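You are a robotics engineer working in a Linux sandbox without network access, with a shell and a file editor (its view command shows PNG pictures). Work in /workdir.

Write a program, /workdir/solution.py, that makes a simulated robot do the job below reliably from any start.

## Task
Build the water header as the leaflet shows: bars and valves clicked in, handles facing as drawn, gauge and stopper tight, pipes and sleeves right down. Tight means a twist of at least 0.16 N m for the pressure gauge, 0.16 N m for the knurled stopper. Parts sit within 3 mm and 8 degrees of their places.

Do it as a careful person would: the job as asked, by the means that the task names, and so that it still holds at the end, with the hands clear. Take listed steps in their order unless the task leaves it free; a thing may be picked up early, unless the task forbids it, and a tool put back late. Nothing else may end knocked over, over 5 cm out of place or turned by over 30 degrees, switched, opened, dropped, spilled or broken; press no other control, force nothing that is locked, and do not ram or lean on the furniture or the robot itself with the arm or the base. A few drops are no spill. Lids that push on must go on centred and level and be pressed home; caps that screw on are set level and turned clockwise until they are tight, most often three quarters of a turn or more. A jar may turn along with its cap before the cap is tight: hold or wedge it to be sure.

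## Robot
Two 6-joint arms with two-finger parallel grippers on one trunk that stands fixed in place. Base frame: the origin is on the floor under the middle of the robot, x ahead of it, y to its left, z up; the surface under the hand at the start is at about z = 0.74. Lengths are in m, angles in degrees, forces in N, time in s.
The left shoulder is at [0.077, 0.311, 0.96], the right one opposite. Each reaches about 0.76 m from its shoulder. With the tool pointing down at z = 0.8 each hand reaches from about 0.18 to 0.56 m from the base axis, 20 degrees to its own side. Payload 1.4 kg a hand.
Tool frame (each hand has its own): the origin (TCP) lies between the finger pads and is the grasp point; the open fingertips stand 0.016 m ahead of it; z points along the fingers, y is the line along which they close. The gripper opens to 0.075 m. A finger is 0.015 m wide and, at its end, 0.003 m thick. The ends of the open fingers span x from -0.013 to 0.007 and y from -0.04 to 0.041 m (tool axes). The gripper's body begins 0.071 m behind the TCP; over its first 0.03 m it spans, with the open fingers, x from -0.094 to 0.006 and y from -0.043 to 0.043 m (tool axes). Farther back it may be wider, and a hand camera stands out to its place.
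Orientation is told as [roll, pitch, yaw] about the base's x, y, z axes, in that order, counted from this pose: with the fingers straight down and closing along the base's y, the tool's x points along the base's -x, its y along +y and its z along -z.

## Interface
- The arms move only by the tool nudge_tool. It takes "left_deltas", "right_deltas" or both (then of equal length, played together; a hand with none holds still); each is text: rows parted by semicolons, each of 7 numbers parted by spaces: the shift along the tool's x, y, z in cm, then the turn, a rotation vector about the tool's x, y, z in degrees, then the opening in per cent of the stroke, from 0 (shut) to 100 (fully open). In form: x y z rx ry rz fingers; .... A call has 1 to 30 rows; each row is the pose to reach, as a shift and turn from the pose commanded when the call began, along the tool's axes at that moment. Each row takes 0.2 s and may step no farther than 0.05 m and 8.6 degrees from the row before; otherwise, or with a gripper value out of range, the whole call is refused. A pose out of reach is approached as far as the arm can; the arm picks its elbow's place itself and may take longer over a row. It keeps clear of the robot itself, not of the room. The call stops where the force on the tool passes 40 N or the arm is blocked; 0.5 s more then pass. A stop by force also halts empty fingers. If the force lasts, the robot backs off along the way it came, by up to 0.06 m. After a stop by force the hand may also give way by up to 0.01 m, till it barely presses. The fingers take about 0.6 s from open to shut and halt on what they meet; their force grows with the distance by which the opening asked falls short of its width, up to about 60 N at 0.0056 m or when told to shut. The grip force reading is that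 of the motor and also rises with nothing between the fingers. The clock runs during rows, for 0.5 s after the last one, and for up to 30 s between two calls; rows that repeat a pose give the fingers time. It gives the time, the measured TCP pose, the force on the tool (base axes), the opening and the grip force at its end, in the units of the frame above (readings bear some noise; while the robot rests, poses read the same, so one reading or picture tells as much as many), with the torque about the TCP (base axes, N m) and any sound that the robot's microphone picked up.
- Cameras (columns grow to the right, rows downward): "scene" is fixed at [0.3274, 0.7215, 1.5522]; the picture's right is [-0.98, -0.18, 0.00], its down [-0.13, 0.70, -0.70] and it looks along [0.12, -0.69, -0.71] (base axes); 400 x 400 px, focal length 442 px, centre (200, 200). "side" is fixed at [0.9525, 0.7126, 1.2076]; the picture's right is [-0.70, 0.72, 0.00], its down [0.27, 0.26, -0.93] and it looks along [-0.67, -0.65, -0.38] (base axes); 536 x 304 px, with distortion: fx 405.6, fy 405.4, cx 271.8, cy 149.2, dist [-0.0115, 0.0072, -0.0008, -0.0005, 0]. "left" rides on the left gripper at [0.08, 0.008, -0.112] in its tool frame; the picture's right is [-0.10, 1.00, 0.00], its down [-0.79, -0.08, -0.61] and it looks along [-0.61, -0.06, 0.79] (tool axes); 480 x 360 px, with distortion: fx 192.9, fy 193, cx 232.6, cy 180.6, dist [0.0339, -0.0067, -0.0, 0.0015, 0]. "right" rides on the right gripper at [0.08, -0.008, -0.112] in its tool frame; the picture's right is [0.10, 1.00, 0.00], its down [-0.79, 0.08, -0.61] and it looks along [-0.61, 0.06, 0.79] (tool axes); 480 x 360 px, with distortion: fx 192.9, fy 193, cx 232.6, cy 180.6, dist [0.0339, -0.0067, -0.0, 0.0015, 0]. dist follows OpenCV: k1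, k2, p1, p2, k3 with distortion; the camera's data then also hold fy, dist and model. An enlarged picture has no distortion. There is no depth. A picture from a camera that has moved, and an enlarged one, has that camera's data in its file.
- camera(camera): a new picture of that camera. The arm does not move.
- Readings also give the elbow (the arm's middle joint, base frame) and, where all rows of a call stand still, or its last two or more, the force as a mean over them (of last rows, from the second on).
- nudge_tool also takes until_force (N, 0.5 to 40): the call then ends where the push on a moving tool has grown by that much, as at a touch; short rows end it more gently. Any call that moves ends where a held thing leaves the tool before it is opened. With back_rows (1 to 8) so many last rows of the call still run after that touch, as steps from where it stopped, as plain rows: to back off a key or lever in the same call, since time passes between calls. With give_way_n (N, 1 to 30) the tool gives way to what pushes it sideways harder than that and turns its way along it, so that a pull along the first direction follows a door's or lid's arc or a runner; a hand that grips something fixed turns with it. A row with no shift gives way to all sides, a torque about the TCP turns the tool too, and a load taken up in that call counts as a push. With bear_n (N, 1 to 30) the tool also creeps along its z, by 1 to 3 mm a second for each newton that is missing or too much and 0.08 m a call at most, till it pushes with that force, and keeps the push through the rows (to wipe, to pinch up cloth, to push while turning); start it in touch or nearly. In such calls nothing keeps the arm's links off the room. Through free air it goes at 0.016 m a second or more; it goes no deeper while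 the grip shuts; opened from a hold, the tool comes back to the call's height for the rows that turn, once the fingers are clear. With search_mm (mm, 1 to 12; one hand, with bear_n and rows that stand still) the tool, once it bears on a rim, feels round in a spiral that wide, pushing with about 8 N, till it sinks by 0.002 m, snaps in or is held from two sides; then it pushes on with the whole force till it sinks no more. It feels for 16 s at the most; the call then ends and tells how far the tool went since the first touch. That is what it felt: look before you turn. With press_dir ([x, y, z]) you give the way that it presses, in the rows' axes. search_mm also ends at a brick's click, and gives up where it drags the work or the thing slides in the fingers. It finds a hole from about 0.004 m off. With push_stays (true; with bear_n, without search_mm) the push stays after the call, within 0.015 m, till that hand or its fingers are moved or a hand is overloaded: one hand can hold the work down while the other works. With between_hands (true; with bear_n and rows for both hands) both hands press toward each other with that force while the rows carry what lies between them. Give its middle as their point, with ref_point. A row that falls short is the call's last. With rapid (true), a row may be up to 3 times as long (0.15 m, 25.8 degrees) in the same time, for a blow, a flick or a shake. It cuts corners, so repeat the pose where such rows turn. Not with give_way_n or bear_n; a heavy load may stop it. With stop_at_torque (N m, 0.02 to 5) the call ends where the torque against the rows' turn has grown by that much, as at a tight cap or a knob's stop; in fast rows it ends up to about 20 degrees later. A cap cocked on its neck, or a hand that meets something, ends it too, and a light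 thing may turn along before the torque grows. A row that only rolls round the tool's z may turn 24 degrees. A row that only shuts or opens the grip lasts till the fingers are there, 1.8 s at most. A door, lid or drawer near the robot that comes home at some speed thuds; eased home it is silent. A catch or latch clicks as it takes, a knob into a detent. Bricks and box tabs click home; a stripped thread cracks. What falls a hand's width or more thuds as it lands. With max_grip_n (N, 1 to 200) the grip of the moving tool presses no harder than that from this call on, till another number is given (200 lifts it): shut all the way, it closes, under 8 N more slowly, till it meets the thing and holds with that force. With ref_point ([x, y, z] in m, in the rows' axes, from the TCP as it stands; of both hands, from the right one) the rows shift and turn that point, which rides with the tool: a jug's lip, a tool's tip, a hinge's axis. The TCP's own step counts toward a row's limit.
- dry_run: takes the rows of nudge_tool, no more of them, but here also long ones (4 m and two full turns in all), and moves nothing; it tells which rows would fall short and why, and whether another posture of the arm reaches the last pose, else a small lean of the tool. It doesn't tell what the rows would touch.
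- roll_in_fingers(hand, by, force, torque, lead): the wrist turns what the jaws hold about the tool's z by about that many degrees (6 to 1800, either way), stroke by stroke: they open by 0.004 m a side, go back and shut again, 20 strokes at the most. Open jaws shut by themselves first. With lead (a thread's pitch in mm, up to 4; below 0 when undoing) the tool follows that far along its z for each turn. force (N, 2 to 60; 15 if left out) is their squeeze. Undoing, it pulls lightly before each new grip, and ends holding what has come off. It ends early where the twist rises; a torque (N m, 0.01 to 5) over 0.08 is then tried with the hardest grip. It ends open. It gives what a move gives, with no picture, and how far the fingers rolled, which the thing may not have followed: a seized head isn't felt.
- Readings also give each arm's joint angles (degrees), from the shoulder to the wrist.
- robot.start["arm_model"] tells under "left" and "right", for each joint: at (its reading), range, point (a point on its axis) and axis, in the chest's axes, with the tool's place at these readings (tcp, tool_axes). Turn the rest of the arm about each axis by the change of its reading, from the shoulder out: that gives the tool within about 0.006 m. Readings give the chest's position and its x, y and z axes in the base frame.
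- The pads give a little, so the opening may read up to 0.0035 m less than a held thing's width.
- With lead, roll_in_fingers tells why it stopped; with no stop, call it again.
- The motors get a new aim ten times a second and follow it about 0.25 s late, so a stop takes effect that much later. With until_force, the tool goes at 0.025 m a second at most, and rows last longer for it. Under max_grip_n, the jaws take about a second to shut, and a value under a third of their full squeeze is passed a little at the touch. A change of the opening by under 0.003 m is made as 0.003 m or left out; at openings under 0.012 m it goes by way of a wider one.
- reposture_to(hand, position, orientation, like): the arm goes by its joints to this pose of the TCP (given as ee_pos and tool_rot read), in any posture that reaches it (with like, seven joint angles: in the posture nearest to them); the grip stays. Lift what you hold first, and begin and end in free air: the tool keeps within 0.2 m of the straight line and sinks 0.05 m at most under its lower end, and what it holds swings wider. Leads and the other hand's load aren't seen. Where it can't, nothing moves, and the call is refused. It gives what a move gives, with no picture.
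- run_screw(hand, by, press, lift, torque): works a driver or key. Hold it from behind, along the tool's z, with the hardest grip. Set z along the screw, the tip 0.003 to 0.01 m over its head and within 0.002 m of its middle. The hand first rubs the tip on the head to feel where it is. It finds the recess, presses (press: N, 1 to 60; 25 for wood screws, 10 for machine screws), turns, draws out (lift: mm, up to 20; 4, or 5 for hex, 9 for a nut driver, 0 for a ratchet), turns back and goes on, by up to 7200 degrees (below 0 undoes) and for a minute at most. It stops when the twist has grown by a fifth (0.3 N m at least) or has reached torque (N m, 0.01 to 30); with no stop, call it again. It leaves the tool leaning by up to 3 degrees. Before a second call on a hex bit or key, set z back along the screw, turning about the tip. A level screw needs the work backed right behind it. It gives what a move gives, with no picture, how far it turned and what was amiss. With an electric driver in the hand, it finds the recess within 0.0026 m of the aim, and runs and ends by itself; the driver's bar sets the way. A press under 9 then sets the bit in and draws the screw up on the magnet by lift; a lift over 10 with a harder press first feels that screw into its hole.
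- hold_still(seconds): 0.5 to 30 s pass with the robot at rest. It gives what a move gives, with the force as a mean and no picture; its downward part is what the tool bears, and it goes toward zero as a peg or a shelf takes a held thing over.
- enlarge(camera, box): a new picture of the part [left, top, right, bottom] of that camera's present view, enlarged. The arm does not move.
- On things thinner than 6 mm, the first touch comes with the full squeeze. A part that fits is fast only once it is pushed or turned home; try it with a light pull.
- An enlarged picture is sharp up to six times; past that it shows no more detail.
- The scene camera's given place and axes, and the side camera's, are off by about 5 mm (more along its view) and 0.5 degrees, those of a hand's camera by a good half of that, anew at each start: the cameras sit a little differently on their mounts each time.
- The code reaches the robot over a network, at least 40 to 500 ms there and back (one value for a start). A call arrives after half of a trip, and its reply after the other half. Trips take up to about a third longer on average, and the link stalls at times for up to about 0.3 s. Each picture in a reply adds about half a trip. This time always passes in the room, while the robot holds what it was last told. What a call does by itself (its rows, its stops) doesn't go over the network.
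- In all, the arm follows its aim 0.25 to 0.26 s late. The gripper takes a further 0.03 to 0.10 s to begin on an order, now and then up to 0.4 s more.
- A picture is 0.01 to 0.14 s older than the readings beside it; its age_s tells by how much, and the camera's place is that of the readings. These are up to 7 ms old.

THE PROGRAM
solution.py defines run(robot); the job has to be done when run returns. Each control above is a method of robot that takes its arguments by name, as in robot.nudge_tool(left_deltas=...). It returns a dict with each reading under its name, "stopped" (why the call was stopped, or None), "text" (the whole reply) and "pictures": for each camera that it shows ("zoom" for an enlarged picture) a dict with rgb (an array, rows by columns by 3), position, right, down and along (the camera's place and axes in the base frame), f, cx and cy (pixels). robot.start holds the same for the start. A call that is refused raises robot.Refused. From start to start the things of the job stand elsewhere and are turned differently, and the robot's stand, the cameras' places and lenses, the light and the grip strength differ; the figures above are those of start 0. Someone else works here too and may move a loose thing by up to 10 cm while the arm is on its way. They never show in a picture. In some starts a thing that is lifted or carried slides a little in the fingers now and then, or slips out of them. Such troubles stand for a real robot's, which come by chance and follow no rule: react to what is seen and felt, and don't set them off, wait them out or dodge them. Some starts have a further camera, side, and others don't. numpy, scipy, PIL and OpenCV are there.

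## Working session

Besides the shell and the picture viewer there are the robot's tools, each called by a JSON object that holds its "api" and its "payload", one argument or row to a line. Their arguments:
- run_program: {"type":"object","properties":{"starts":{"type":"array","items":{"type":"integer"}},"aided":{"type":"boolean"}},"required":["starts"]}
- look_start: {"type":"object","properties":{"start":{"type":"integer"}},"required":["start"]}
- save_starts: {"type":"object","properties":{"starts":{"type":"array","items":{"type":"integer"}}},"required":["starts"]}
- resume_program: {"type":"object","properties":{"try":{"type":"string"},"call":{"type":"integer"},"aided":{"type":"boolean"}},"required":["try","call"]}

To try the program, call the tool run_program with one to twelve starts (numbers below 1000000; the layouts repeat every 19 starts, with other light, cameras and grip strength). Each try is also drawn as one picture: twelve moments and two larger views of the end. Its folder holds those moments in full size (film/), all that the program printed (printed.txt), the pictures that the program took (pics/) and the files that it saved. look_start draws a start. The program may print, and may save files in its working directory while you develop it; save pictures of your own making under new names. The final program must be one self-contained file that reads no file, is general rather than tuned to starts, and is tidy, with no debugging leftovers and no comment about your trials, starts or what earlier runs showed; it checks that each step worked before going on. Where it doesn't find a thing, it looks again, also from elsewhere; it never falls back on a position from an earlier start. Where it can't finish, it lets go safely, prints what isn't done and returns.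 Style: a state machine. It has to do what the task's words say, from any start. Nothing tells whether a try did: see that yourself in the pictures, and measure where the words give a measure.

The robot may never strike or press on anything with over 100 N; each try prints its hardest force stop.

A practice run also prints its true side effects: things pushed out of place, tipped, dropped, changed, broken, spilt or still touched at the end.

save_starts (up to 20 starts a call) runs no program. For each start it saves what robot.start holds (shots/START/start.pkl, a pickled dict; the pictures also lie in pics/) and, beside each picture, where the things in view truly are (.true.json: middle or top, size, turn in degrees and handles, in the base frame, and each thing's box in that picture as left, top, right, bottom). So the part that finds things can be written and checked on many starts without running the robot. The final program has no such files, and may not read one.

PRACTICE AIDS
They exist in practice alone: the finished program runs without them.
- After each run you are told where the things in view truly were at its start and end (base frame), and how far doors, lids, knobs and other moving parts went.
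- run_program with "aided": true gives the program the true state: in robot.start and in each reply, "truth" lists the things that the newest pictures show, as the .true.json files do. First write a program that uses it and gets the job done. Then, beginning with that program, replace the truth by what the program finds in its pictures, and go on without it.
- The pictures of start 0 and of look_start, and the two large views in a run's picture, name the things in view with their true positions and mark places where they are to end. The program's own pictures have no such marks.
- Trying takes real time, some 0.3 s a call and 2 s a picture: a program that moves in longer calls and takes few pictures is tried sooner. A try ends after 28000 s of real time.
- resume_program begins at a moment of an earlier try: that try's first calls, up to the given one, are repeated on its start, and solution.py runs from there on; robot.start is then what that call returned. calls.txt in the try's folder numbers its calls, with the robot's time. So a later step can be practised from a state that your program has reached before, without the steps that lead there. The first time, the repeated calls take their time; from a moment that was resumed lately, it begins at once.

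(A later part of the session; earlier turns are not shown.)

```bash
cd /workdir && cat src/60_skills.py
```

```text
# ---------------------------------------------------------------- handling parts

class Hands(Chart):
    """Takes parts, sets them down, and fits them into their seats."""

    HOVER = 11 * MM
    TIGHT = 0.22

    def track(self, arms, part, points, spreads, carriers=()):
        """Finds a part anew in enlarged pictures; it is sought farther afield if it or what it sits on doesn't show well."""
        views, frame = [self.zoom(arm, points) for arm in arms], part.frame
        holder = next((arm for arm in arms if arm.held is part), None)
        for scale, searches in ((1, 1), (3, 2)):
            part.loosen(*np.multiply(spreads, scale))
            for carrier in carriers:
                carrier.loosen(*np.multiply((0.1, 0.02, 0.1, 0.02), scale ** 2))
            self.fit(views, searches, looseness=0.3 * scale)
            if holder and spreads[1] * scale > 0.5 and self.has_slid(holder, views):
                part.loosen(1, 1, 1, 1)
                self.fit(views)
            if min(body.support for body in (part, *carriers)) > 0.48:
                break
        if part.support < 0.3:
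            part.frame = frame
            if holder:
                holder.hold(part)
            raise Setback("the %s doesn't show where it should" % part.name)

    def has_slid(self, arm, views):
        """Whether views show a held part clearly better after a slide or a swing between the pads; if so, it is put there."""
        part, stills = arm.held, [view.still() for view in views]
        for still in stills:
            still.hidden = np.zeros_like(still.hidden)
        cov = turned_doubt(np.diag(np.array([4 * MM, MM, 4 * MM, DEG, 5 * DEG, DEG]) ** 2), arm.frame[:3, :3]) + doubt(0, 7, 0, 0)
        slid = Body(part.name, part.shape, part.frame, cov)
        Fit(stills, [body for body in self.bodies if body is not part] + [slid], [slid]).run(2)
        moved = norm(carry(slid.frame, part.shape.hull) - carry(part.frame, part.shape.hull)).max()
        if slid.support < part.support + 0.04 or moved < 2.5 * MM or slid.seen < 0.7 * part.seen:
            return False
        part.frame = slid.frame
        arm.hold(part)
        return True

    def post(self, arm, point, through, eyes=(), span=(0.17, 0.36), ghosts=()):
        """Has a hand's camera look at a point, from another side than some eyes."""
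        frame = self.viewpoint(arm, point, through, eyes, span, ghosts)
        if frame is None:
            raise Setback("the %s hand finds no place to look from" % arm.hand)
        self.travel(arm, frame)
        return self.look(arm, 2)

    def inspect(self, part):
        """Looks at a doubtful part from close by, and finds anew what lies there."""
        arm, point, views, eyes = self.arms[int(part.middle[1] < 0)], part.middle, [], []
        self.park(self.other(arm))
        self.things.remove(part)
        self.things.append(Body("unknown", UNKNOWN, pose(point)))
        for _ in range(3):
            with suppress(Setback):
                views.append(self.post(arm, point, self.things[-1:], eyes, (0.15, 0.26)))
                views.append(self.zoom(arm, self.things[-1].surround(25 * MM)))
                eyes.append(arm.eye)
        self.things.pop()
        known = len(self.things)
        self.find_parts(views, point[:2] + [[-0.05], [0.05]])
        for body in self.things[known:]:
            body.inspected = True
        self.views += views

    # ---- taking and leaving

    def check_hold(self, move):
        if move.arm.width < move.width - 6 * MM:
            move.arm.let_go()
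            raise Setback("the %s has slipped from the hand" % move.part.name)

    def check_grasp(self, move, above):
        """Makes sure that a part, as it now lies in the fingers, can be brought to a frame and on to the end of its move."""
        self.check_hold(move)
        arm, frames = move.arm, np.array([above, move.end]) @ move.arm.grasp
        room = clearances(arm, frames[1:], move.width, self.obstacles(arm, with_other=False))[0]
        if slack(arm.model.joints(frames)).min() < 0 or room < -3 * MM:
            raise Setback("the %s has slid too far in the fingers" % move.part.name)

    def lane(self, move, frame):
        """The shift that takes the hand from a grip at a frame clear of the part, and the opening for it.

        Both are chosen to leave the fingers the most room; the upright way comes first, as the arm errs most in height.
        """
        scene, alone, options = Scene(self.things), Scene([move.part]), []
        ahead = unit(np.cross(frame[:3, 1], Z))
        for way in unit(np.array([Z, Z + 0.3 * ahead, Z - 0.3 * ahead, Z - frame[:3, 2], -frame[:3, 2]])):
            shifts = np.outer(np.arange(15) * 5 * MM, way)
            frames = shifted(frame, shifts)
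            reach = max(np.argmin(np.r_[slack(move.arm.model.joints(frames)) > 2 * DEG, False]) - 1, 3)
            clear = alone.distance(carry(frames, hand_probes(0)[:, :3])).min(1)
            last = min(reach, 7 + np.argmax(np.r_[clear[7:] > 10 * MM, True]))
            for opening in np.minimum(move.opening + np.array([0, 6, 13]) * MM, STROKE):
                probes = hand_probes(opening)
                gaps = scene.distance(carry(frames[:last + 1], probes[:, :3]), 0.06) - probes[:, 3]
                cost = np.log(np.exp(-gaps[1:] / (2 * MM)).sum() + 2) + 0.6 * angle_between(way, Z) + 15 * opening
                options.append((cost + 2 * np.clip(1 - clear[last] / (10 * MM), 0, 1), shifts[last], opening))
        return min(options, key=lambda option: option[0])[1:]

    def approach(self, move):
        """Brings the open fingers round a part."""
        arm, part = move.arm, move.part
        part.put(move.start)
        shift, opening = self.lane(move, part.frame @ move.grip)
        self.grip(arm, opening)
        self.travel(arm, shifted(part.frame @ move.grip, shift))
        for body in self.furniture.values():
            body.loosen(2, 0.01, 0.01, 0.7)
        lean = 0.7 if part.frame[2, 2] > 0.99 else 2
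        part.loosen(3, 0.7, lean, 3)
        self.look(arm, 2)
        bias = np.zeros(3)
        for _ in range(3):
            self.track([arm], part, part.surround(12 * MM), (1, 0.3, lean / 2, 1))
            if norm(difference(part.frame, move.start)[:3]) > 15 * MM:
                raise Setback("the %s has moved" % part.name)
            miss = self.close_in(move, shift, bias)
            if norm(difference(part.frame @ move.grip, arm.frame)[:3]) < 4.5 * MM:
                return
            bias = bias + 0.7 * np.clip(miss, -5 * MM, 5 * MM) * [1, 1, 0]
            self.glide(arm, shifted(arm.frame, shift))
        raise Setback("the fingers don't get round the %s" % part.name)

    def close_in(self, move, shift, bias):
        """Takes the open hand down its lane, with a bias, and steers it to the grip; gives by how much it missed the lane."""
        arm, part = move.arm, move.part
        goal = shifted(part.frame @ move.grip, bias)
        if norm(np.cross(difference(goal, arm.frame)[:3], unit(shift))) > 5 * MM:
            self.glide(arm, shifted(goal, shift), step=5 * MM)
        self.glide(arm, shifted(goal, 0.8 * shift), goal, step=7 * MM, free=False)
        self.track([arm], part, part.surround(12 * MM), (0.5, 0.2, 0.3, 0.5))
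        miss = difference(part.frame @ move.grip, arm.frame)[:3]
        if miss[2] > -16 * MM:
            self.steer(arm, pose(), part.frame @ move.grip, np.array([0.7, 0.7, 1, 0.01, 0.01, 0.01]), 1.2 * MM)
        return miss - shift * miss[2] / shift[2]

    def clasp(self, move, squeeze):
        """Shuts the fingers on a part, which centres it between the pads."""
        arm, part = move.arm, move.part
        self.grip(arm, 0, squeeze)
        self.command(arm, [arm.sent])
        if not -5 * MM < arm.width - move.width < (11 if move.rough else 2) * MM:
            self.release(move)
            raise Setback("the fingers didn't close on the %s as they should" % part.name)
        offset = difference(inverse(part.frame @ move.grip) @ arm.frame, pose())
        part.put(arm.frame @ inverse(move.grip @ twist_pose(offset * [1, 0, 1, 0, 1, 0])))
        arm.hold(part)
        part.cov = doubt(0.7, 0.7, 1, 1)

    def lift(self, move):
        arm, part = move.arm, move.part
        arm.weight = KINDS[part.name].weight
        self.glide(arm, shifted(arm.frame, 14 * MM * Z), shifted(arm.frame, LIFT * Z), step=8 * MM)
        self.check_hold(move)
        if not move.rough:
            self.track([arm], part, part.surround(18 * MM), (1, 1, 1.5, 1.5))

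    def unclasp(self, arm, opening):
        arm.let_go()
        self.relax(arm)
        self.grip(arm, opening)

    def release(self, move):
        shift, opening = self.lane(move, move.arm.frame)
        self.unclasp(move.arm, opening)
        self.glide(move.arm, shifted(move.arm.frame, shift), step=9 * MM)

    def carry_to(self, move, frame):
        """Brings a held part to a frame, and sees how it lies in the fingers there."""
        arm, part = move.arm, move.part
        self.check_grasp(move, frame)
        self.travel(arm, frame @ arm.grasp)
        self.check_hold(move)
        part.loosen(1, 1, 1.5, 1.5)
        self.look(arm)
        self.track([arm], part, part.surround(18 * MM), (0.7, 0.7, 1, 1))

    def lower(self, move, frame):
        """Lowers a held part onto the bench at a frame, and leaves it there."""
        arm = move.arm
        self.glide(arm, shifted(frame, 8 * MM * Z) @ arm.grasp)
        arm.weight = 0
        self.glide(arm, shifted(frame, -5 * MM * Z) @ arm.grasp, step=4 * MM, free=False)
        self.release(move)

    def lay_down(self, move):
        """Puts a part on the bench without a look at how it lies in the fingers."""
        self.travel(move.arm, shifted(move.end, LIFT * Z) @ move.arm.grasp)
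        self.lower(move, move.end)

    def set_down(self, move):
        part = move.part
        self.carry_to(move, shifted(move.end, LIFT * Z))
        self.check_grasp(move, shifted(move.end, 8 * MM * Z))
        self.lower(move, move.end)
        part.put(shifted(move.stand, (part.frame - move.end)[:3, 3] * [1, 1, 0]))
        part.cov = doubt(4, 0.3, 0.5 if move.stand[2, 2] > 0.9 else 3, 4)
        self.look(move.arm, 2)
        self.track([move.arm], part, part.surround(20 * MM), (1, 0.1, 0.2, 1))
        part.inspected = part.support > 0.55

    # ---- seats

    @staticmethod
    def scope(seat, part):
        """The points that a picture should hold while a part goes into its seat."""
        if part.shape.size > 0.05:
            return part.surround(10 * MM)
        return np.vstack([carry(seat.sunk(0), 0.025 * np.vstack([np.eye(3), -np.eye(3)])), part.middle])

    def post_watcher(self, move, seat, anew=False):
        """Has the free hand's camera look at a seat from the side; if anew, from another one than before."""
        arm, part = move.arm, move.part
        ghosts = arm.ghosts(seat.target(part, min(seat.fitting.depth, 0.02)) @ arm.grasp)
        eyes = [arm.eye] + [self.other(arm).eye] * anew
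        self.post(self.other(arm), seat.sunk(0)[:3, 3], (part, seat.carrier), eyes, ghosts=ghosts)
        self.watch(seat, part, (1, 1, 1, 1))

    def watch(self, seat, part, spreads=(0.3, 0.3, 0.3, 0.2)):
        if seat.fitting in (BARB, SLIDE):
            seat.carrier.rock(seat.pivot, 0.4 * spreads[2])
        self.track(self.arms, part, self.scope(seat, part), spreads, [seat.carrier])

    def hover(self, arm, seat):
        """Glides down to where the shoulder alone should take a held part into the mouth of its seat."""
        q = arm.model.joints(seat.target(arm.held, 0) @ arm.grasp)
        q[1] += self.HOVER / arm.levers(q, inverse(arm.grasp)[:3, 3])[1, 2]
        if seat.depth(arm.held) > -0.02:
            self.glide(arm, shifted(arm.frame, (seat.depth(arm.held) + 0.03) * Z), step=7 * MM)
        self.glide(arm, arm.model.frame(q), step=6 * MM)
        self.watch(seat, arm.held, (0.7, 0.7, 1, 0.5))

    def line_up(self, arm, seat):
        """Steers a held part until lowering the shoulder will take it into the mouth of its seat."""
        part, fitting = arm.held, seat.fitting
        for _ in range(7):
            if seat.entered(part):
                return
            if norm(arm.miss(inverse(arm.grasp), seat.target(part, 0), True)[0][:2]) > 7 * MM:
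                self.hover(arm, seat)
            if self.steer(arm, inverse(arm.grasp), seat.target(part, 0), np.r_[1, 1, 1, fitting.levers], fitting.play, True):
                return
            self.watch(seat, part)

    def sink(self, arm, seat):
        """Lowers a held part by the shoulder until it is in the mouth of its seat or on the rim."""
        for _ in range(0 if seat.entered(arm.held) else 3):
            self.swing(arm, max(arm.miss(inverse(arm.grasp), seat.target(arm.held, 8 * MM), True)[2], 1.7 * DEG))
            if seat.depth(arm.held) > -1.5 * MM:
                break
        self.watch(seat, arm.held, (0.5, 1, 1, 0.5))

    def enter(self, move, seat):
        """Takes a held part into the mouth of its seat."""
        arm, part, fitting = move.arm, move.part, seat.fitting
        seat.carrier.loosen(0.4, 0.3, 0.7, 0.2)
        self.carry_to(move, seat.sunk(-0.03) @ spun(seat.spin(move.end)))
        seat.tried = True
        for attempt in range(9):
            arm.weight = KINDS[part.name].weight
            if attempt % 3 == 0:
                self.post_watcher(move, seat, attempt > 0)
            self.check_grasp(move, seat.sunk(-self.HOVER) @ spun(seat.spin(move.end)))
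            if attempt % 3 == 0 or seat.depth(part) > 3 * MM:
                self.hover(arm, seat)
            self.line_up(arm, seat)
            self.sink(arm, seat)
            if fitting.pushes and not seat.entered(part) and seat.aside(part) < fitting.play + 0.7 * MM:
                self.push(arm, seat, 8 * MM, fitting.pushes[min(attempt, 1)])
            if seat.entered(part) or self.clicks > 0:
                return
        raise Setback("the %s doesn't go into its seat" % part.name)

    def push(self, arm, seat, depth, force):
        """Pushes a held part toward a depth in its seat; a bar is kept against the tall end of its clips."""
        arm.weight = 0
        self.shove(arm, seat.target(arm.held, depth) @ arm.grasp, force, seat.home[:3, 1] if seat.fitting is CLIP else None)
        self.watch(seat, arm.held, (0.7, 2, 1, 0.5))

    def press_home(self, move, seat):
        """Pushes harder and harder until a part is home, or the arm can do no more."""
        pushes = seat.fitting.pushes
        for force in pushes:
            self.push(move.arm, seat, seat.fitting.depth, force)
            seat.fast |= self.clicks > 0
            if self.stopped or (seat.fast and seat.filled and (self.clicks or force > pushes[0])):
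                break
        for _ in range(4):
            if self.right_up(move.arm, seat):
                break
            self.watch(seat, move.part, (0.7, 0.3, 1.5, 0.3))

    def right_up(self, arm, seat):
        """Steers the middle of a pipe over its valve's port; tells whether it was there already."""
        spot = inverse(arm.grasp) @ pose(seat.part.shape.middle)
        target = shifted(arm.frame @ spot, -seat.overhang)
        return self.steer(arm, spot, target, np.array([1, 1, 0.3, 0.005, 0.005, 0.005]), 1.1 * MM, taps=2)

    def slide_on(self, move, seat):
        """Takes a loose ring well onto its pipe, from where it slides down by itself."""
        arm, part = move.arm, move.part
        self.glide(arm, shifted(arm.frame, -max(15 * MM - seat.depth(part), 4 * MM) * Z), step=4 * MM, free=False)

    def sweep(self, move, seat):
        """The least and the most spin about a seat's axis that the hand can reach from where it is."""
        arm, angles = move.arm, np.arange(-20, 21) * 6 * DEG
        frames = turned(self.centred(move, seat), np.outer(angles, seat.home[:3, 2]), seat.home[:3, 3])
        room = clearances(arm, frames, move.opening, self.obstacles(arm, [move.part]), margin=SAG)
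        free = slack(arm.model.joints(frames))
        blocked = np.nonzero((free < min(12 * DEG, free[20])) | (room < min(6 * MM, room[20] - MM)))[0]
        ends = np.max(blocked[blocked < 20] + 1, initial=0), np.min(blocked[blocked > 20] - 1, initial=40)
        return angles[list(ends)] + self.hand_spin(move, seat, arm.frame)

    def centred(self, move, seat):
        """The frame in which the hand, at its present spin, rightly grips a part that is nearly down."""
        return seat.sunk(seat.fitting.depth - 1.5 * MM) @ spun(self.hand_spin(move, seat, move.arm.frame)) @ move.grip

    def circle_to(self, move, seat, spin, frame, force):
        """Takes the hand round a seat's axis to a spin, as if it began at a frame, and pushes down on the way."""
        arm = move.arm
        angle = spin - self.hand_spin(move, seat, frame)
        angles = np.linspace(0, angle, int(abs(angle) / (6.5 * DEG)) + 2)[1:]
        path = arm.model.joints(turned(frame, np.outer(angles, seat.home[:3, 2]), seat.home[:3, 3]))
        aims = arm.aims(path) + arm.strain(path, -force * Z, np.zeros(3))
        self.strive(arm, np.vstack([aims, aims[-1]]))
        if self.stopped:
            raise Setback("the hand was stopped while it turned the %s" % move.part.name)

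    @staticmethod
    def hand_spin(move, seat, frame):
        """The spin of a hand's frame about a seat, counted near to the one at which the move ends."""
        planned = seat.spin(move.end)
        return planned + wrap(seat.spin(frame @ inverse(move.grip)) - planned)

    def stroke(self, move, seat, start, end, squeeze):
        """Goes open to one spin, shuts with a force if there is one and turns to another; gives the twist felt there."""
        arm = move.arm
        self.circle_to(move, seat, start, self.centred(move, seat), 0)
        if squeeze:
            self.steer(arm, pose(), self.centred(move, seat), np.array([1, 1, 0.8, 0.01, 0.01, 0.01]), 2.8 * MM, taps=3)
            self.grip(arm, 0, squeeze)
            if arm.width < move.width - 6 * MM:
                raise Setback("the %s is no longer between the fingers" % move.part.name)
        self.circle_to(move, seat, end, self.centred(move, seat), 3 * bool(squeeze))
        twist = arm.torque[2]
        if squeeze:
            self.unclasp(arm, move.opening)
        return twist

    def screw_home(self, move, seat):
        """Turns a part in with a grip that slips once it is down, and then with harder ones until it is tight."""
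        arm, part = move.arm, move.part
        self.park(self.other(arm))
        low, high = self.sweep(move, seat)
        if high - low < 25 * DEG:
            raise Setback("there is no room to turn the %s" % part.name)
        gentle = squeeze = 0.38 / move.width
        self.grip(arm, 0, 1.5 * gentle)
        self.circle_to(move, seat, low, arm.frame, 3)
        self.unclasp(arm, move.opening)
        part.frame, near = seat.target(part, seat.fitting.depth - 1.5 * MM), min(low + 36 * DEG, high)
        free, tight = [self.stroke(move, seat, near, low, 0) + 0.035] * 2, 0
        for count in range(int(5.5 * 2 * np.pi / (high - low)) + 12):
            if count % 4 == 0:
                part.cov = doubt(0.3, 1.5, 0.5, 1)
                self.fit([self.zoom(arm, part.surround(35 * MM))])
            twist = self.stroke(move, seat, high if squeeze == gentle else near, low, squeeze)
            excess = twist - np.median(free)
            tight = (tight + (excess > self.TIGHT)) * (excess > 0.07)
            if tight == 2:
                seat.fast = True
                return
            free += [twist] * bool(excess < 0.05 and len(free) < 8)
            growth = np.interp(excess, (0.03, 0.07, 0.12, self.TIGHT, 0.3), (0.6, 1.25, 1.35, 1.1, 1))
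            squeeze = squeeze * growth if squeeze * growth > 1.15 * gentle else gentle
            squeeze = min(squeeze, 3.3 * gentle)

    @staticmethod
    def allow_play(seat, angle):
        """Allows for a lean of the valve under a seat, with all that it carries up to there."""
        if seat.fitting in (BARB, SLIDE):
            for each in seat.chain[1:]:
                each.part.rock(seat.pivot, angle)

    def examine(self, seat):
        """Finds how a part that has been let go sits, from new sides if need be; tells whether it is in its seat."""
        part, home = seat.part, seat.fitting.depth
        depths = [home] + [max(seat.depth(part), 0)] * bool(seat.depth(part) < home - 2 * MM)
        guesses = [seat.sunk(depth) @ spun(seat.spin(part.frame)) for depth in depths]
        points = carry(np.array(guesses), part.shape.hull).reshape(-1, 3)
        for attempt in range(4):
            if attempt:
                arm = self.arms[attempt % 2]
                self.post(arm, carry(guesses[0], part.shape.middle), (part, seat.carrier), [self.other(arm).eye])
            views, found = [self.zoom(arm, np.vstack([points + 12 * MM, points - 12 * MM])) for arm in self.arms], []
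            for guess in guesses:
                part.frame, part.cov = guess, doubt(0.5, 1.5, 1.2, 3)
                self.allow_play(seat, 0.7)
                self.fit(views, 2)
                found.append((part.support * (part.seen > 0.06), part.frame, part.cov))
            support, part.frame, part.cov = max(found, key=lambda finding: finding[0])
            if support > 0.45:
                return seat.entered(part)
        return False
```

```bash
cd /workdir && cat src/70_job.py
```

```text
# ---------------------------------------------------------------- the job

State = Enum("State", "CALIBRATE SURVEY CHOOSE INSPECT PICK FETCH SET_DOWN ENTER FASTEN CHECK RECOVER REVIEW FINISH DONE")

# Poses of the left hand (x, y, z, azimuth, tilt) from which its camera sees all of its side; the right hand mirrors them.
SURVEY = np.array([(0.40, 0.10, 1.00, -15, 10), (0.27, 0.13, 1.00, -25, 2), (0.52, 0.12, 0.98, -20, 25),
                   (0.42, 0.30, 1.00, 0, 10), (0.40, 0.42, 0.97, -60, 25), (0.27, 0.36, 1.00, 0, 2),
                   (0.42, 0.17, 0.97, 50, 25), (0.43, 0.44, 1.00, 8, 10), (0.54, 0.36, 0.98, 5, 25)])


class Job(Hands):
    """The state machine: each state is a method that gives the next state."""

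    MOST_SETBACKS, MOST_FAILURES, HEMMED_IN = 30, 10, 6.0

    def __init__(self, robot):
        super().__init__(robot)
        self.state, self.seats, self.seat, self.move, self.suspect = State.CALIBRATE, [], None, None, None
        self.shunned, self.doubted, self.surveys, self.setbacks, self.reviewed = [], [], 0, 0, False

    def step(self):
        """Goes through one state; whatever goes wrong in it leads to a recovery."""
        try:
            self.state = getattr(self, "on_" + self.state.name.lower())()
        except Exception as setback:
            print("setback:", setback)
            self.note_failure()
            self.state = State.RECOVER if self.setbacks < self.MOST_SETBACKS else State.FINISH

    def note_failure(self):
        """Counts a failure against the seat, and shuns the pose of the hand at which it came about."""
        self.setbacks += 1
        if self.seat and self.state is not State.RECOVER:
            self.seat.failures += 1
        if self.state in (State.PICK, State.FETCH, State.SET_DOWN, State.ENTER, State.FASTEN):
            frame = self.move.start if self.state is State.PICK else self.move.end
            self.shunned.append((self.move.arm, frame @ self.move.grip))

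    @property
    def loose(self):
        seated = [seat.part for seat in self.seats]
        return [body for body in self.things if body.name in KINDS and body not in seated]

    @staticmethod
    def doubtful(part):
        """Whether a small part needs a closer look, as it is lying or showed poorly."""
        return part.shape.size < 0.05 and not part.inspected and (part.frame[2, 2] < 0.9 or part.quality < 0.2)

    def visit(self, arm, stop):
        """Takes a picture from a pose of the survey, if the hand can get there."""
        x, y, z, azimuth, tilt = stop
        side = np.sign(SHOULDER[arm.hand][1])
        frame = leaning(np.array([x, side * y, z]), side * azimuth * DEG, tilt * DEG)
        if slack(arm.model.joints(frame)) < DEG or clearances(arm, frame[None], arm.opening, self.obstacles(arm))[0] < 0.02:
            return []
        self.travel(arm, frame)
        return [self.snap(arm)]

    def plan(self, seat):
        """The cheapest first move for a seat; None if no part can be brought there."""
        if seat.part:
            return Planner(self, seat.part, self.shunned).regrip(seat)
        moves = []
        for part in sorted(self.loose, key=lambda part: (part.frame[2, 2] < 0.9, -part.quality)):
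            if part.name == seat.name and not any(move.cost < 5 for move in moves):
                moves += filter(None, [self.first_move(part, seat)])
        return min(moves, key=lambda move: move.cost + 20 * move.rough, default=None)

    def first_move(self, part, seat):
        """The first move of a part toward a seat, or to a free place; if it is hard to take, it is fetched out first."""
        move = Planner(self, part, self.shunned).move(seat)
        if move and move.risk < self.HEMMED_IN:
            return move
        rough = Fetcher(self, part, self.shunned).move(None)
        return rough if rough and (not move or rough.risk < move.risk - 1.5) else move

    def vacate(self, seat):
        """Forgets the part in a seat, with all that it carried."""
        for other in self.seats:
            if seat in other.chain:
                other.vacate()

    # ---- the states

    def on_calibrate(self):
        """Finds where the cameras sit on the hands, the colour of the light, and the board."""
        firsts = []
        for arm in self.arms:
            views = self.visit(arm, SURVEY[5]) + self.visit(arm, SURVEY[1]) + self.visit(arm, SURVEY[0])
            self.learn_tint(arm, views)
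            fingers = []
            for opening in (0.035, STROKE):
                self.grip(arm, opening)
                fingers.append(self.snap(arm, [130, 100, 340, 258]))
            self.calibrate_camera(arm, fingers)
            firsts.append(views[-1])
            self.park(arm)
        self.find_board(firsts)
        self.seats = leaflet(self.board)
        return State.SURVEY

    def on_survey(self):
        """Charts all loose things anew; a part that has gone missing may be in the seat that was tried."""
        stops = SURVEY + bool(self.surveys) * RNG.uniform(-1, 1, SURVEY.shape) * [0.03, 0.04, 0.02, 15, 2]
        self.surveys, tours = self.surveys + 1, []
        self.park_both()
        for arm in self.arms:
            arm.model.forget(0.15)
            self.grip(arm, STROKE)
            tours.append([view for stop in stops for view in self.visit(arm, stop)])
            self.park(arm)
        views = [view for pair in zip_longest(*tours) for view in pair if view]
        loose = self.loose
        self.things = [body for body in self.things if body not in loose and body.name not in self.furniture]
        self.review(views[:14], 2)
        self.find_furniture(views)
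        self.review(views, 2)
        self.find_parts(views + self.views, self.region())
        for seat in self.seats:
            if seat.tried and seat.ready and not seat.part and self.missing([seat.name]):
                seat.part, seat.tried = Body(seat.name, KINDS[seat.name].shape, seat.home, doubt(1, 1, 1, 1)), False
                self.things.append(seat.part)
                self.doubted.append(seat)
        return State.CHOOSE

    def on_choose(self):
        """Chooses the next seat in the leaflet's order, a part for it, and the part's first move."""
        self.doubted = [seat for seat in self.doubted if seat.part]
        if self.doubted:
            self.seat = self.doubted.pop(0)
            return State.CHECK
        waiting = [seat for seat in self.seats if not seat.done and seat.ready and seat.failures < self.MOST_FAILURES]
        if not waiting:
            return State.FINISH if self.reviewed else State.REVIEW
        waiting = [seat for seat in waiting if seat.stage == waiting[0].stage]
        strays = [part for part in self.loose if part.shape.size < 0.05
                  and within(carry(inverse(self.board.frame), part.middle), BOARD_SPAN)]
        options = chain(((None, self.first_move(part, None)) for part in strays),
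                        ((seat, self.plan(seat)) for seat in waiting))
        self.seat, self.move = next((option for option in options if option[1]), (None, None))
        parts = [self.move.part] if self.move else [part for part in self.loose if part.name == waiting[0].name]
        self.suspect = next(filter(self.doubtful, parts), None)
        if self.suspect:
            return State.INSPECT
        if self.move:
            return State.PICK
        self.seat = waiting[0]
        self.seat.failures += 2
        return State.CHECK if self.seat.part else State.SURVEY

    def on_inspect(self):
        self.inspect(self.suspect)
        return State.CHOOSE

    def on_pick(self):
        move, seat = self.move, self.seat
        self.park(self.other(move.arm))
        self.views, self.clicks, self.reviewed = [], 0, False
        self.approach(move)
        self.clasp(move, KINDS[move.part.name].squeeze)
        if seat and seat.part:
            self.post_watcher(move, seat)
            return State.FASTEN
        self.lift(move)
        return State.FETCH if move.rough else State.ENTER if move.stand is None else State.SET_DOWN

    def on_fetch(self):
        if self.seat:
            self.seat.failures += 1
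        self.lay_down(self.move)
        self.suspect, self.move = self.move.part, None
        return State.INSPECT

    def on_set_down(self):
        self.set_down(self.move)
        return State.CHOOSE

    def on_enter(self):
        self.enter(self.move, self.seat)
        self.seat.part = self.move.part
        self.seat.part.inspected = True
        return State.FASTEN

    def on_fasten(self):
        fasten = {THREAD: self.screw_home, SLIDE: self.slide_on}.get(self.seat.fitting, self.press_home)
        fasten(self.move, self.seat)
        self.release(self.move)
        return State.CHECK

    def on_check(self):
        """Sees how a part sits; if something was heard to pop out, the bar under it is pressed again."""
        seat, self.move, clicks, self.clicks = self.seat, None, self.clicks, 0
        seat.fast |= clicks > 0 and bool(seat.fitting.pushes)
        if clicks < 0:
            seat.chain[0].fast = seat.chain[0].done = False
        if not self.examine(seat):
            self.vacate(seat)
            raise Setback("the %s isn't in its seat" % seat.name)
        seat.judge()
        return State.CHOOSE

    def on_recover(self):
        """Empties the hands: a part that is in its seat stays there, any other is put on the bench."""
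        move, seat = self.move, self.seat
        seated = bool(move and seat and seat.part)
        if move and move.arm.held:
            self.command(move.arm, [move.arm.sent] * 3)
            with suppress(Setback):
                self.check_hold(move)
        if move and move.arm.held and not seated:
            with suppress(Setback):
                self.park(self.other(move.arm))
            self.lay_down(Planner(self, move.part, []).retreat(move))
        elif move and (move.arm.held or seated):
            self.release(move)
        self.move = None
        if seated:
            return State.CHECK
        return State.SURVEY if self.seats else State.CALIBRATE

    def on_review(self):
        """Looks the whole header over; the seats that seem amiss are then checked one by one."""
        self.reviewed, self.seat = True, None
        taken = [seat for seat in self.seats if seat.done]
        parts, middle = [seat.part for seat in taken], carry(self.board.frame, 0.09 * Z)
        self.park_both()
        for arm in self.arms:
            self.post(arm, middle, parts, [self.other(arm).eye], (0.25, 0.36))
        for seat in taken:
            seat.part.loosen(0.4, 0.7, 0.5, 1.5 * (seat.fitting is not CLIP))
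            self.allow_play(seat, 0.7)
        self.fit([self.zoom(arm, [middle] + [part.middle for part in parts]) for arm in self.arms], 2)
        self.doubted = [seat for seat in taken if not seat.sound or (seat.part.seen > 0.05 and seat.part.support < 0.3)]
        return State.CHOOSE

    def on_finish(self):
        """Lets go of anything still held where it rests, takes the hands away, and tells what isn't done."""
        for arm in self.arms:
            with suppress(Setback, self.robot.Refused):
                if arm.held:
                    self.glide(arm, shifted(arm.frame, (BENCH_Z - arm.held.middle[2]) * Z), step=5 * MM, until_force=12)
                    self.release(self.move)
                self.park(arm)
        undone = [seat.name for seat in self.seats if not (seat.done and seat.fast)] if self.seats else ["everything"]
        print("not done: " + ", ".join(undone) if undone else "the header is built")
        return State.DONE


def run(robot):
    job = Job(robot)
    while job.state is not State.DONE:
        job.step()
```

```bash
cd /workdir && cat src/42_kinds.py
```

```text
# ---------------------------------------------------------------- the parts and how they are held

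LIFT, SAG = 40 * MM, 9 * MM
SPINS = spun(np.arange(24) * 15 * DEG)


@dataclass(frozen=True)
class Fitting:
    """How a part goes into its seat.

    depth: from the mouth to home; play: how far it may be off at the mouth;
    levers: how much its turns about x, y and z count toward that; pushes: the forces to try.
    """
    depth: float
    play: float
    levers: tuple
    pushes: tuple = ()
    threaded: bool = False


@dataclass
class Kind:
    """A kind of part.

    holds: the places to grip, as rows of y, z, width, opening and depth in the fingers (mm), and a cost;
    they are round, but those at z = 0 are the top and the bottom of a bar;
    lean: how far from upright it may be let go and still right itself.
    """
    shape: Shape
    count: int
    weight: float
    squeeze: float
    holds: tuple
    lean: float
    fitting: Fitting

    @cached_property
    def grips(self):
        """Tool frames in the part's frame that touch it with the pads alone, with their widths, openings and costs."""
        scene, found = Scene([Body("", self.shape, pose())]), []
        tilts = np.arange(-125, 126, 5) if self.shape.round else np.r_[-120:20:10, 20:60:5, 60:121:10]
        spins = SPINS[:1] if self.shape.round else SPINS
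        flats = pose(axes=turn(np.outer([-1, 1], np.pi / 2 * Y)))[:, None] @ SPINS[6::12]
        for y, z, width, opening, depth, cost in np.array(self.holds) * [MM, MM, MM, MM, MM, 1]:
            frames = leaning(0 * Z, 0.0, tilts * DEG) @ pose([4 * MM - depth / 4, 0, -depth])
            frames = shifted((spins if z else flats).reshape(-1, 1, 4, 4) @ frames, [0, y, z]).reshape(-1, 4, 4)
            shut, ajar, wide = (scene.distance(carry(frames, hand_probes(gap)[:, :3])).min(1)
                                for gap in (width + MM, width + 8 * MM, opening))
            costs = cost + 1.5 * np.clip(1 - np.minimum(ajar, wide) / (3.8 * MM), 0, 1)
            keep = np.minimum(shut, wide) > 0
            found.append((frames[keep], np.full(keep.sum(), width), np.full(keep.sum(), opening), costs[keep]))
        return tuple(map(np.concatenate, zip(*found)))

    def rough_grips(self, frame):
        """The same for a part that lies at a frame, with level jaws from any side; it may shift in them as they shut."""
        tools, found = leaning(0 * Z, *np.mgrid[0:360:15, 0:51:10].reshape(2, -1) * DEG), []
        for twin, hold, depth, aside in product(self.twins[::len(SPINS)], self.holds, (9, 12.5), (-2, 1, 4)):
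            y, z, width = np.array(hold[:3]) * MM
            grips = pose(carry(twin, [0, y, z]), frame[:3, :3].T) @ tools @ pose(np.array([aside, 0, -depth]) * MM)
            ahead, across, along = np.moveaxis(carry(inverse(grips), self.shape.skin(2.5 * MM)), -1, 0)
            between = (along < 17 * MM) & (ahead < 8 * MM) & (ahead > 0.8 * along - 21 * MM)
            spans = 2 * (abs(across) * between).max(1)
            costs = 1 + 0.2 * abs(spans - width) / MM + 0.3 * abs(aside - 1) + 0.2 * (depth - 9)
            rows = grips, np.minimum(spans, width), np.ceil(spans / (3 * MM) + 2.3) * 3 * MM, costs
            found.append([column[abs(spans - width) < 11 * MM] for column in rows])
        return tuple(map(np.concatenate, zip(*found)))

    @cached_property
    def twins(self):
        """The frames, told in the part's own, in which it fills the same room; upside down ones come last."""
        if self.shape.reversible:
            return np.concatenate([SPINS, turned(SPINS, np.pi * Y, self.shape.middle)])
        return SPINS if self.shape.round else SPINS[:1]


CLIP = Fitting(18.5 * MM, 0.8 * MM, (0.02, 0.012, 0.09), (14, 22, 28, 34, 40))
THREAD = Fitting(10 * MM, 0.5 * MM, (0.015, 0.015, 0.002), threaded=True)
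PORT = Fitting(12.8 * MM, 0.5 * MM, (0.012, 0.012, 0.008), (10, 18, 24, 30, 36))
BARB = Fitting(19.8 * MM, 0.6 * MM, (0.012, 0.012, 0.002), (8, 14, 20, 26, 32))
SLIDE = Fitting(79.7 * MM, 0.28 * MM, (0.005, 0.005, 0.002))
COLD_HOLDS = ((-15, 25, 24.1, 40, 9, 0), (35, 25, 24.1, 40, 9, 0.7), (10, 0, 28, 44, 14, 0.5), (-45, 0, 28, 44, 9, 2))
HOT_HOLDS = ((10, 25, 24.1, 40, 9, 0), (60, 25, 24.1, 40, 9, 3), (-20, 0, 28, 44, 9, 0.5))
VALVE_HOLDS = ((0, 41, 23.8, 39, 3, 0), (0, 43, 23.8, 39, 9, 0.5), (0, 60, 11.2, 27, 9, 1.5), (0, 58, 11.2, 22, 12, 3),
               (0, 5, 15.8, 29, 11.5, 2), (0, 45, 23.8, 35, 12, 3))
PIPE_HOLDS = ((0, 40, 15.8, 32, 0, 0), (0, 62, 15.8, 32, 3, 0.3), (0, 62, 15.8, 27, 12, 2.5))
GAUGE_HOLDS = ((0, 32, 47.1, 62, 4, 0), (0, 33, 47.1, 62, 9, 0.5))
STOPPER_HOLDS = ((0, 24, 29.2, 45, 6, 0), (0, 24, 29.2, 45, 10, 0.5), (0, 22.5, 29.2, 41, 12, 2.5))
SLEEVE_HOLDS = ((0, 12, 19.1, 34, 10, 0), (0, 9, 19.1, 34, 11.5, 0.5), (0, 8, 19.1, 30, 12.5, 2.5))
KINDS = {"cold bar": Kind(BARS[BLUE], 1, 4.4, 200, COLD_HOLDS, 20 * DEG, CLIP),
         "hot bar": Kind(BARS[RED], 1, 3.5, 200, HOT_HOLDS, 20 * DEG, CLIP),
         "blue pipe": Kind(PIPES[BLUE], 3, 0.1, 40, PIPE_HOLDS, 0, BARB),
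         "red pipe": Kind(PIPES[RED], 2, 0.1, 40, PIPE_HOLDS, 0, BARB),
         "blue valve": Kind(VALVES[BLUE], 3, 0.8, 200, VALVE_HOLDS, 0, PORT),
         "red valve": Kind(VALVES[RED], 2, 0.8, 200, VALVE_HOLDS, 0, PORT),
         "gauge": Kind(GAUGE, 1, 0.8, 45, GAUGE_HOLDS, 0, THREAD),
         "stopper": Kind(STOPPER, 1, 0.5, 45, STOPPER_HOLDS, 0, THREAD),
         "sleeve": Kind(SLEEVE, 5, 0.1, 25, SLEEVE_HOLDS, 22 * DEG, SLIDE)}


class Seat:
    """A place for a part, on the board or on the part in another seat; stage is its step in the leaflet.

    fast: the part has clicked or is tight, or needs neither; done: nothing more is to be tried here.
    """

    PATIENCE = 3

    def __init__(self, name, stage, base, place):
        self.name, self.stage, self.base, self.place = name, stage, base, pose(np.array(place) * MM)
        self.fitting, self.failures, self.tried = KINDS[name].fitting, 0, False
        self.vacate()

    def vacate(self):
        self.part, self.done = None, False
        self.undo()

    def undo(self):
        self.fast = self.fitting in (BARB, SLIDE)

    @property
    def chain(self):
        """This seat and those that bear it, from the board up."""
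        return (self.base.chain if isinstance(self.base, Seat) else []) + [self]

    @property
    def pivot(self):
        """The middle of the port in which a valve, with all that it carries, has a little play."""
        return carry(self.chain[1].home, 6 * MM * Z)

    @property
    def carrier(self):
        return self.base.part if isinstance(self.base, Seat) else self.base

    @property
    def ready(self):
        return not isinstance(self.base, Seat) or self.base.done

    @property
    def home(self):
        return self.carrier.frame @ self.place

    def sunk(self, depth):
        """The frame of a part that has gone so far into the mouth."""
        return self.home @ pose((self.fitting.depth - depth) * Z)

    def target(self, part, depth):
        """Where a part should be when it is so far in; a round one may keep its spin."""
        return self.sunk(depth) @ spun(self.spin(part.frame) * part.shape.round)

    def depth(self, part):
        return -carry(inverse(self.sunk(0)), part.frame[:3, 3])[2]

    def aside(self, part):
        return norm(carry(inverse(self.home), part.frame[:3, 3])[:2])

    def spin(self, frame):
        """How far a frame is turned about the seat's axis."""
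        axes = self.home[:3, :3].T @ frame[:3, :3]
        return np.arctan2(axes[1, 0] - axes[0, 1], axes[0, 0] + axes[1, 1])

    def entered(self, part):
        return self.depth(part) > 3 * MM and self.aside(part) < 2.5 * MM

    @property
    def filled(self):
        """Whether its part is seen to be right down, upright and facing as it should."""
        part = self.part
        return (self.entered(part) and self.depth(part) > self.fitting.depth - 1.6 * MM
                and angle_between(part.frame[:3, 2], Z) < 6.5 * DEG
                and (part.shape.round or abs(self.spin(part.frame)) < 5.5 * DEG))

    @property
    def overhang(self):
        """How far the middle of a pipe stands aside of its valve's port."""
        return (self.part.middle - self.pivot) * [1, 1, 0] if self.fitting is BARB else np.zeros(3)

    @property
    def sound(self):
        return self.fast and self.filled and norm(self.overhang) < 2 * MM

    def judge(self):
        """Settles, after a look, whether there is more to do here; a part that is down isn't tried for ever."""
        if self.depth(self.part) < self.fitting.depth - 3 * MM:
            self.undo()
        self.failures += not self.sound
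        self.done = self.sound or (self.filled and self.failures >= self.PATIENCE)


def leaflet(board):
    """The seats in the order of the leaflet's steps; within a step the rear row comes first."""
    seats = []
    for colour, bar, plug, hue in ((RED, "hot bar", "stopper", "red"), (BLUE, "cold bar", "gauge", "blue")):
        clips = Seat(bar, 1, board, (BAR_ROW[colour], 0, BAR_SEAT[colour] + 13.5))
        seats += [clips, Seat(plug, 2, clips, (0, 30 - BAR_HALF[colour], 18))]
        for y in port_places(colour):
            port = Seat(hue + " valve", 3, clips, (0, y, 15))
            barb = Seat(hue + " pipe", 4, port, (0, 0, 47.4))
            seats += [port, barb, Seat("sleeve", 5, barb, (0, 0, 0))]
    return sorted(seats, key=lambda seat: seat.stage)


@dataclass
class Move:
    """An arm takes a part, thought of as being at the frame start, by a grip, and brings it to the frame end.

    stand is the frame in which the part comes to rest on the bench; it is None if the move ends in the seat.
    cost is that of the part's whole way; risk is that of taking it.
    """
    cost: float
    risk: float
    rough: bool
    arm: Arm
    part: Body
    start: np.ndarray
    grip: np.ndarray
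    width: float
    opening: float
    end: np.ndarray
    stand: np.ndarray


class Spot:
    """Frames at which a part may be taken or let go, and what that costs for each arm and grip."""

    def __init__(self, planner, frames, extra=0.0, stand=None, exact=False):
        self.planner, self.frames, self.extra, self.stand = planner, frames, extra, stand
        self.assess(exact)

    def assess(self, exact):
        self.exact, self.table = exact, self.planner.costs(self.frames, exact)
        self.giving = (self.table + np.reshape(self.extra, (-1, 1))).min(0)
        self.taking = self.table[:len(self.planner.spins)].min(0)

    def frame(self, column):
        return self.frames[(self.table[:, column] + self.extra).argmin()]


class Planner:
    """Chooses the arms, the grips and the stopovers on the bench that take a part to its seat."""

    STOPOVER, ROUGH = 4.0, False

    def __init__(self, cell, part, shunned):
        self.cell, self.part, self.kind, self.shunned = cell, part, KINDS[part.name], shunned
        self.scene, self.turning = Scene([body for body in cell.things if body is not part]), False
        self.grips, self.twins = self.kind.grips, self.kind.twins

    @property
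    def spins(self):
        return self.twins[:len(SPINS)]

    def costs(self, frames, exact):
        """For each frame of the part, the cost of each arm's grips; unless exact, only the bench is in the way."""
        grips, _, openings, costs = self.grips
        table = np.full((len(frames), len(self.cell.arms), len(grips)), np.inf)
        for opening in np.unique(openings):
            rows, columns = np.nonzero((frames[:, 2, :3] @ grips[:, :3, 2].T < -0.25) & (openings == opening))
            tools, probes = frames[rows] @ grips[columns], hand_probes(opening)
            above = (tools[:, 2, :3] @ probes[:, :3].T - probes[:, 3]).min(1) + tools[:, 2, 3] - BENCH_Z
            for i, arm in enumerate(self.cell.arms):
                some = np.nonzero(above > 0)[0]
                cost = self.grip_costs(arm, tools[some], above[some], opening if exact else None)
                table[rows[some], i, columns[some]] = cost + costs[columns[some]]
        return table.reshape(len(frames), -1)

    def grip_costs(self, arm, tools, room, opening):
        q = arm.model.joints(tools)
        free = slack(q)
        if opening:
            free = np.minimum(free, slack(arm.model.joints(shifted(tools, LIFT * Z))) + 2 * DEG)
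            for frames in (tools, shifted(tools, LIFT / 2 * Z)):
                some = (free > 5 * DEG) & (room > 0)
                room[some] = np.minimum(room[some], clearances(arm, frames[some], opening, self.scene, None, SAG * self.turning))
        cost = (4 * np.clip(1 - room / (9 * MM), 0, 1) ** 2 + 4 * np.clip(1 - free / (25 * DEG), 0, 1) ** 2
                + (1 + tools[:, 2, 2]) + 0.3 * abs(q[:, 4:]).sum(1))
        for other, tool in self.shunned:
            if other is arm and len(tools):
                gaps = difference(tools, tool)
                cost += 3 * (norm(gaps[:, :3]) < 0.03) * np.clip(1 - norm(gaps[:, 3:]) / (30 * DEG), 0, 1)
        return np.where((free > 5 * DEG) & (room > 0), cost, np.inf)

    def stations(self, posture, leans):
        """Free places on the bench before the board where the part can rest in a posture, and be let go with leans."""
        shape, twins, spots = self.kind.shape, self.spins, []
        axes = np.concatenate([pose(axes=posture) @ twins @ pose(axes=turn(lean * Y)) for lean in leans])
        axes = shifted(axes, np.outer(-carry(axes, shape.hull)[..., 2].min(1), Z))
        extra = np.repeat(1.0 * np.array(leans, bool), len(twins))
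        for place in self.cell.front_places():
            for spin in SPINS[:1] if shape.round and posture[2, 2] > 0.9 else SPINS[::2]:
                frames = shifted(spin @ axes, place)
                points = carry(frames[0], shape.skin(8 * MM)) * [1, 1, 0] + (BENCH_Z + 0.02) * Z
                if within(points, self.cell.region()).all() and self.scene.distance(points).min() > 0.019:
                    spots.append(Spot(self, frames, extra, frames[0]))
        return spots

    def stopovers(self, frame):
        """The stations for the part when upright and, if it is lying at a frame, when it lies like that."""
        lean, postures = self.kind.lean, self.kind.shape.postures
        present = postures[(postures[:, 2] @ frame[2, :3]).argmax()]
        return (self.stations(np.eye(3), (0, lean, -lean) if lean else (0,))
                + (self.stations(present, (0,)) if present[2, 2] < 0.9 else []))

    def goal(self, seat, depth):
        """The spot at which the hand has the part so deep in its seat.

        It counts double, as the work is done there; a hand that leans far pushes poorly, and its camera is dazzled.
        """
        self.turning = seat.fitting.threaded
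        spot = Spot(self, seat.sunk(depth) @ self.spins, exact=True)
        if self.turning:
            spot.table = np.mean([np.roll(spot.table, i, 0) for i in range(-1, 4)], 0)
        tilts = np.tile(angle_between(self.grips[0][:, :3, 2], -Z), len(self.cell.arms))
        weakness = 6 * np.maximum(tilts / (25 * DEG) - (1.4 if seat.fitting.pushes else 1.9), 0) ** 2
        spot.table, self.turning = 2 * spot.table + weakness, False
        spot.giving = spot.table.min(0)
        return spot

    def move(self, seat):
        """The first move on the cheapest way to a seat, or to the bench if there is none; None if there is no way."""
        start = Spot(self, self.part.frame @ self.twins, exact=True)
        taking = start.giving
        ends = [] if seat is None else [self.goal(seat, 8 * MM if seat.fitting is SLIDE else seat.fitting.depth)]
        direct = min([(taking + end.giving).min() for end in ends], default=np.inf)
        spots = self.stopovers(self.part.frame) if direct > self.STOPOVER + 3 and np.isfinite(taking).any() else []
        while True:
            cost, column, way = self.cheapest(taking, spots, ends or spots)
            if not np.isfinite(cost):
                return None
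            if all(spot.exact for spot in way):
                break
            for spot in way:
                if not spot.exact:
                    spot.assess(True)
        return self.made(cost, taking[column], column, start.frame(column), way[0])

    def made(self, cost, risk, column, start, spot):
        side, index = divmod(column, len(self.grips[0]))
        grip, width, opening, _ = (values[index] for values in self.grips)
        return Move(cost, risk, self.ROUGH, self.cell.arms[side], self.part, start, grip, width, opening,
                    spot.frame(column), spot.stand)

    def regrip(self, seat):
        """A move that takes hold of a part that is in its seat but not home; None if there is none."""
        goal = self.goal(seat, seat.depth(self.part))
        column, twins, cost = goal.giving.argmin(), self.part.frame @ self.spins, goal.giving.min()
        start = twins[norm(difference(twins, goal.frame(column))[:, 3:]).argmin()]
        return self.made(cost, 0, column, start, goal) if np.isfinite(cost) else None

    def retreat(self, move):
        """A move that is under way, changed to end at a free place on the bench, or else where it began.

        The part is put down in a posture in which it rests if the hand can do that, and else as it hangs.
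        """
        self.grips = tuple(np.array([value]) for value in (move.arm.grasp, move.width, move.opening, 0))
        column = self.cell.arms.index(move.arm)
        for spots in (self.stopovers(move.start), self.stations(move.part.frame[:3, :3], (0,))):
            for spot in sorted(spots, key=lambda spot: spot.giving[column])[:12]:
                spot.assess(True)
                if spot.giving[column] < 9:
                    return replace(move, end=spot.frame(column), stand=spot.stand)
        return replace(move, end=move.start, stand=move.start)

    def cheapest(self, taking, spots, ends):
        """The cost, the first grip and the spots of the cheapest way with three stopovers at most."""
        if not ends:
            return np.inf, 0, []
        table = np.array([end.giving for end in ends])
        ahead, ways = table.min(0), [[ends[i]] for i in table.argmin(0)]
        takings, givings = np.array([spot.taking for spot in spots]), np.array([spot.giving for spot in spots])
        for _ in range(3 if spots else 0):
            onward = takings + ahead
            table = givings + onward.min(1)[:, None] + self.STOPOVER
            nexts, better = onward.argmin(1), table.min(0) < ahead
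            ways = [[spots[i]] + ways[nexts[i]] if gain else way for i, gain, way in zip(table.argmin(0), better, ways)]
            ahead = np.minimum(ahead, table.min(0))
        column = (taking + ahead).argmin()
        return (taking + ahead)[column], column, ways[column]


class Fetcher(Planner):
    """Plans to take a part that is hemmed in by a rough grip, and to lay it down in the open."""

    ROUGH = True

    def __init__(self, cell, part, shunned):
        super().__init__(cell, part, shunned)
        self.grips, self.twins = self.kind.rough_grips(part.frame), SPINS[:1]
        costs = self.costs(part.frame[None], True).reshape(len(cell.arms), -1).min(0)
        self.grips = tuple(values[np.argsort(costs)[:40]] for values in self.grips)

    def stopovers(self, frame):
        return self.stations(frame[:3, :3], (0,))
```

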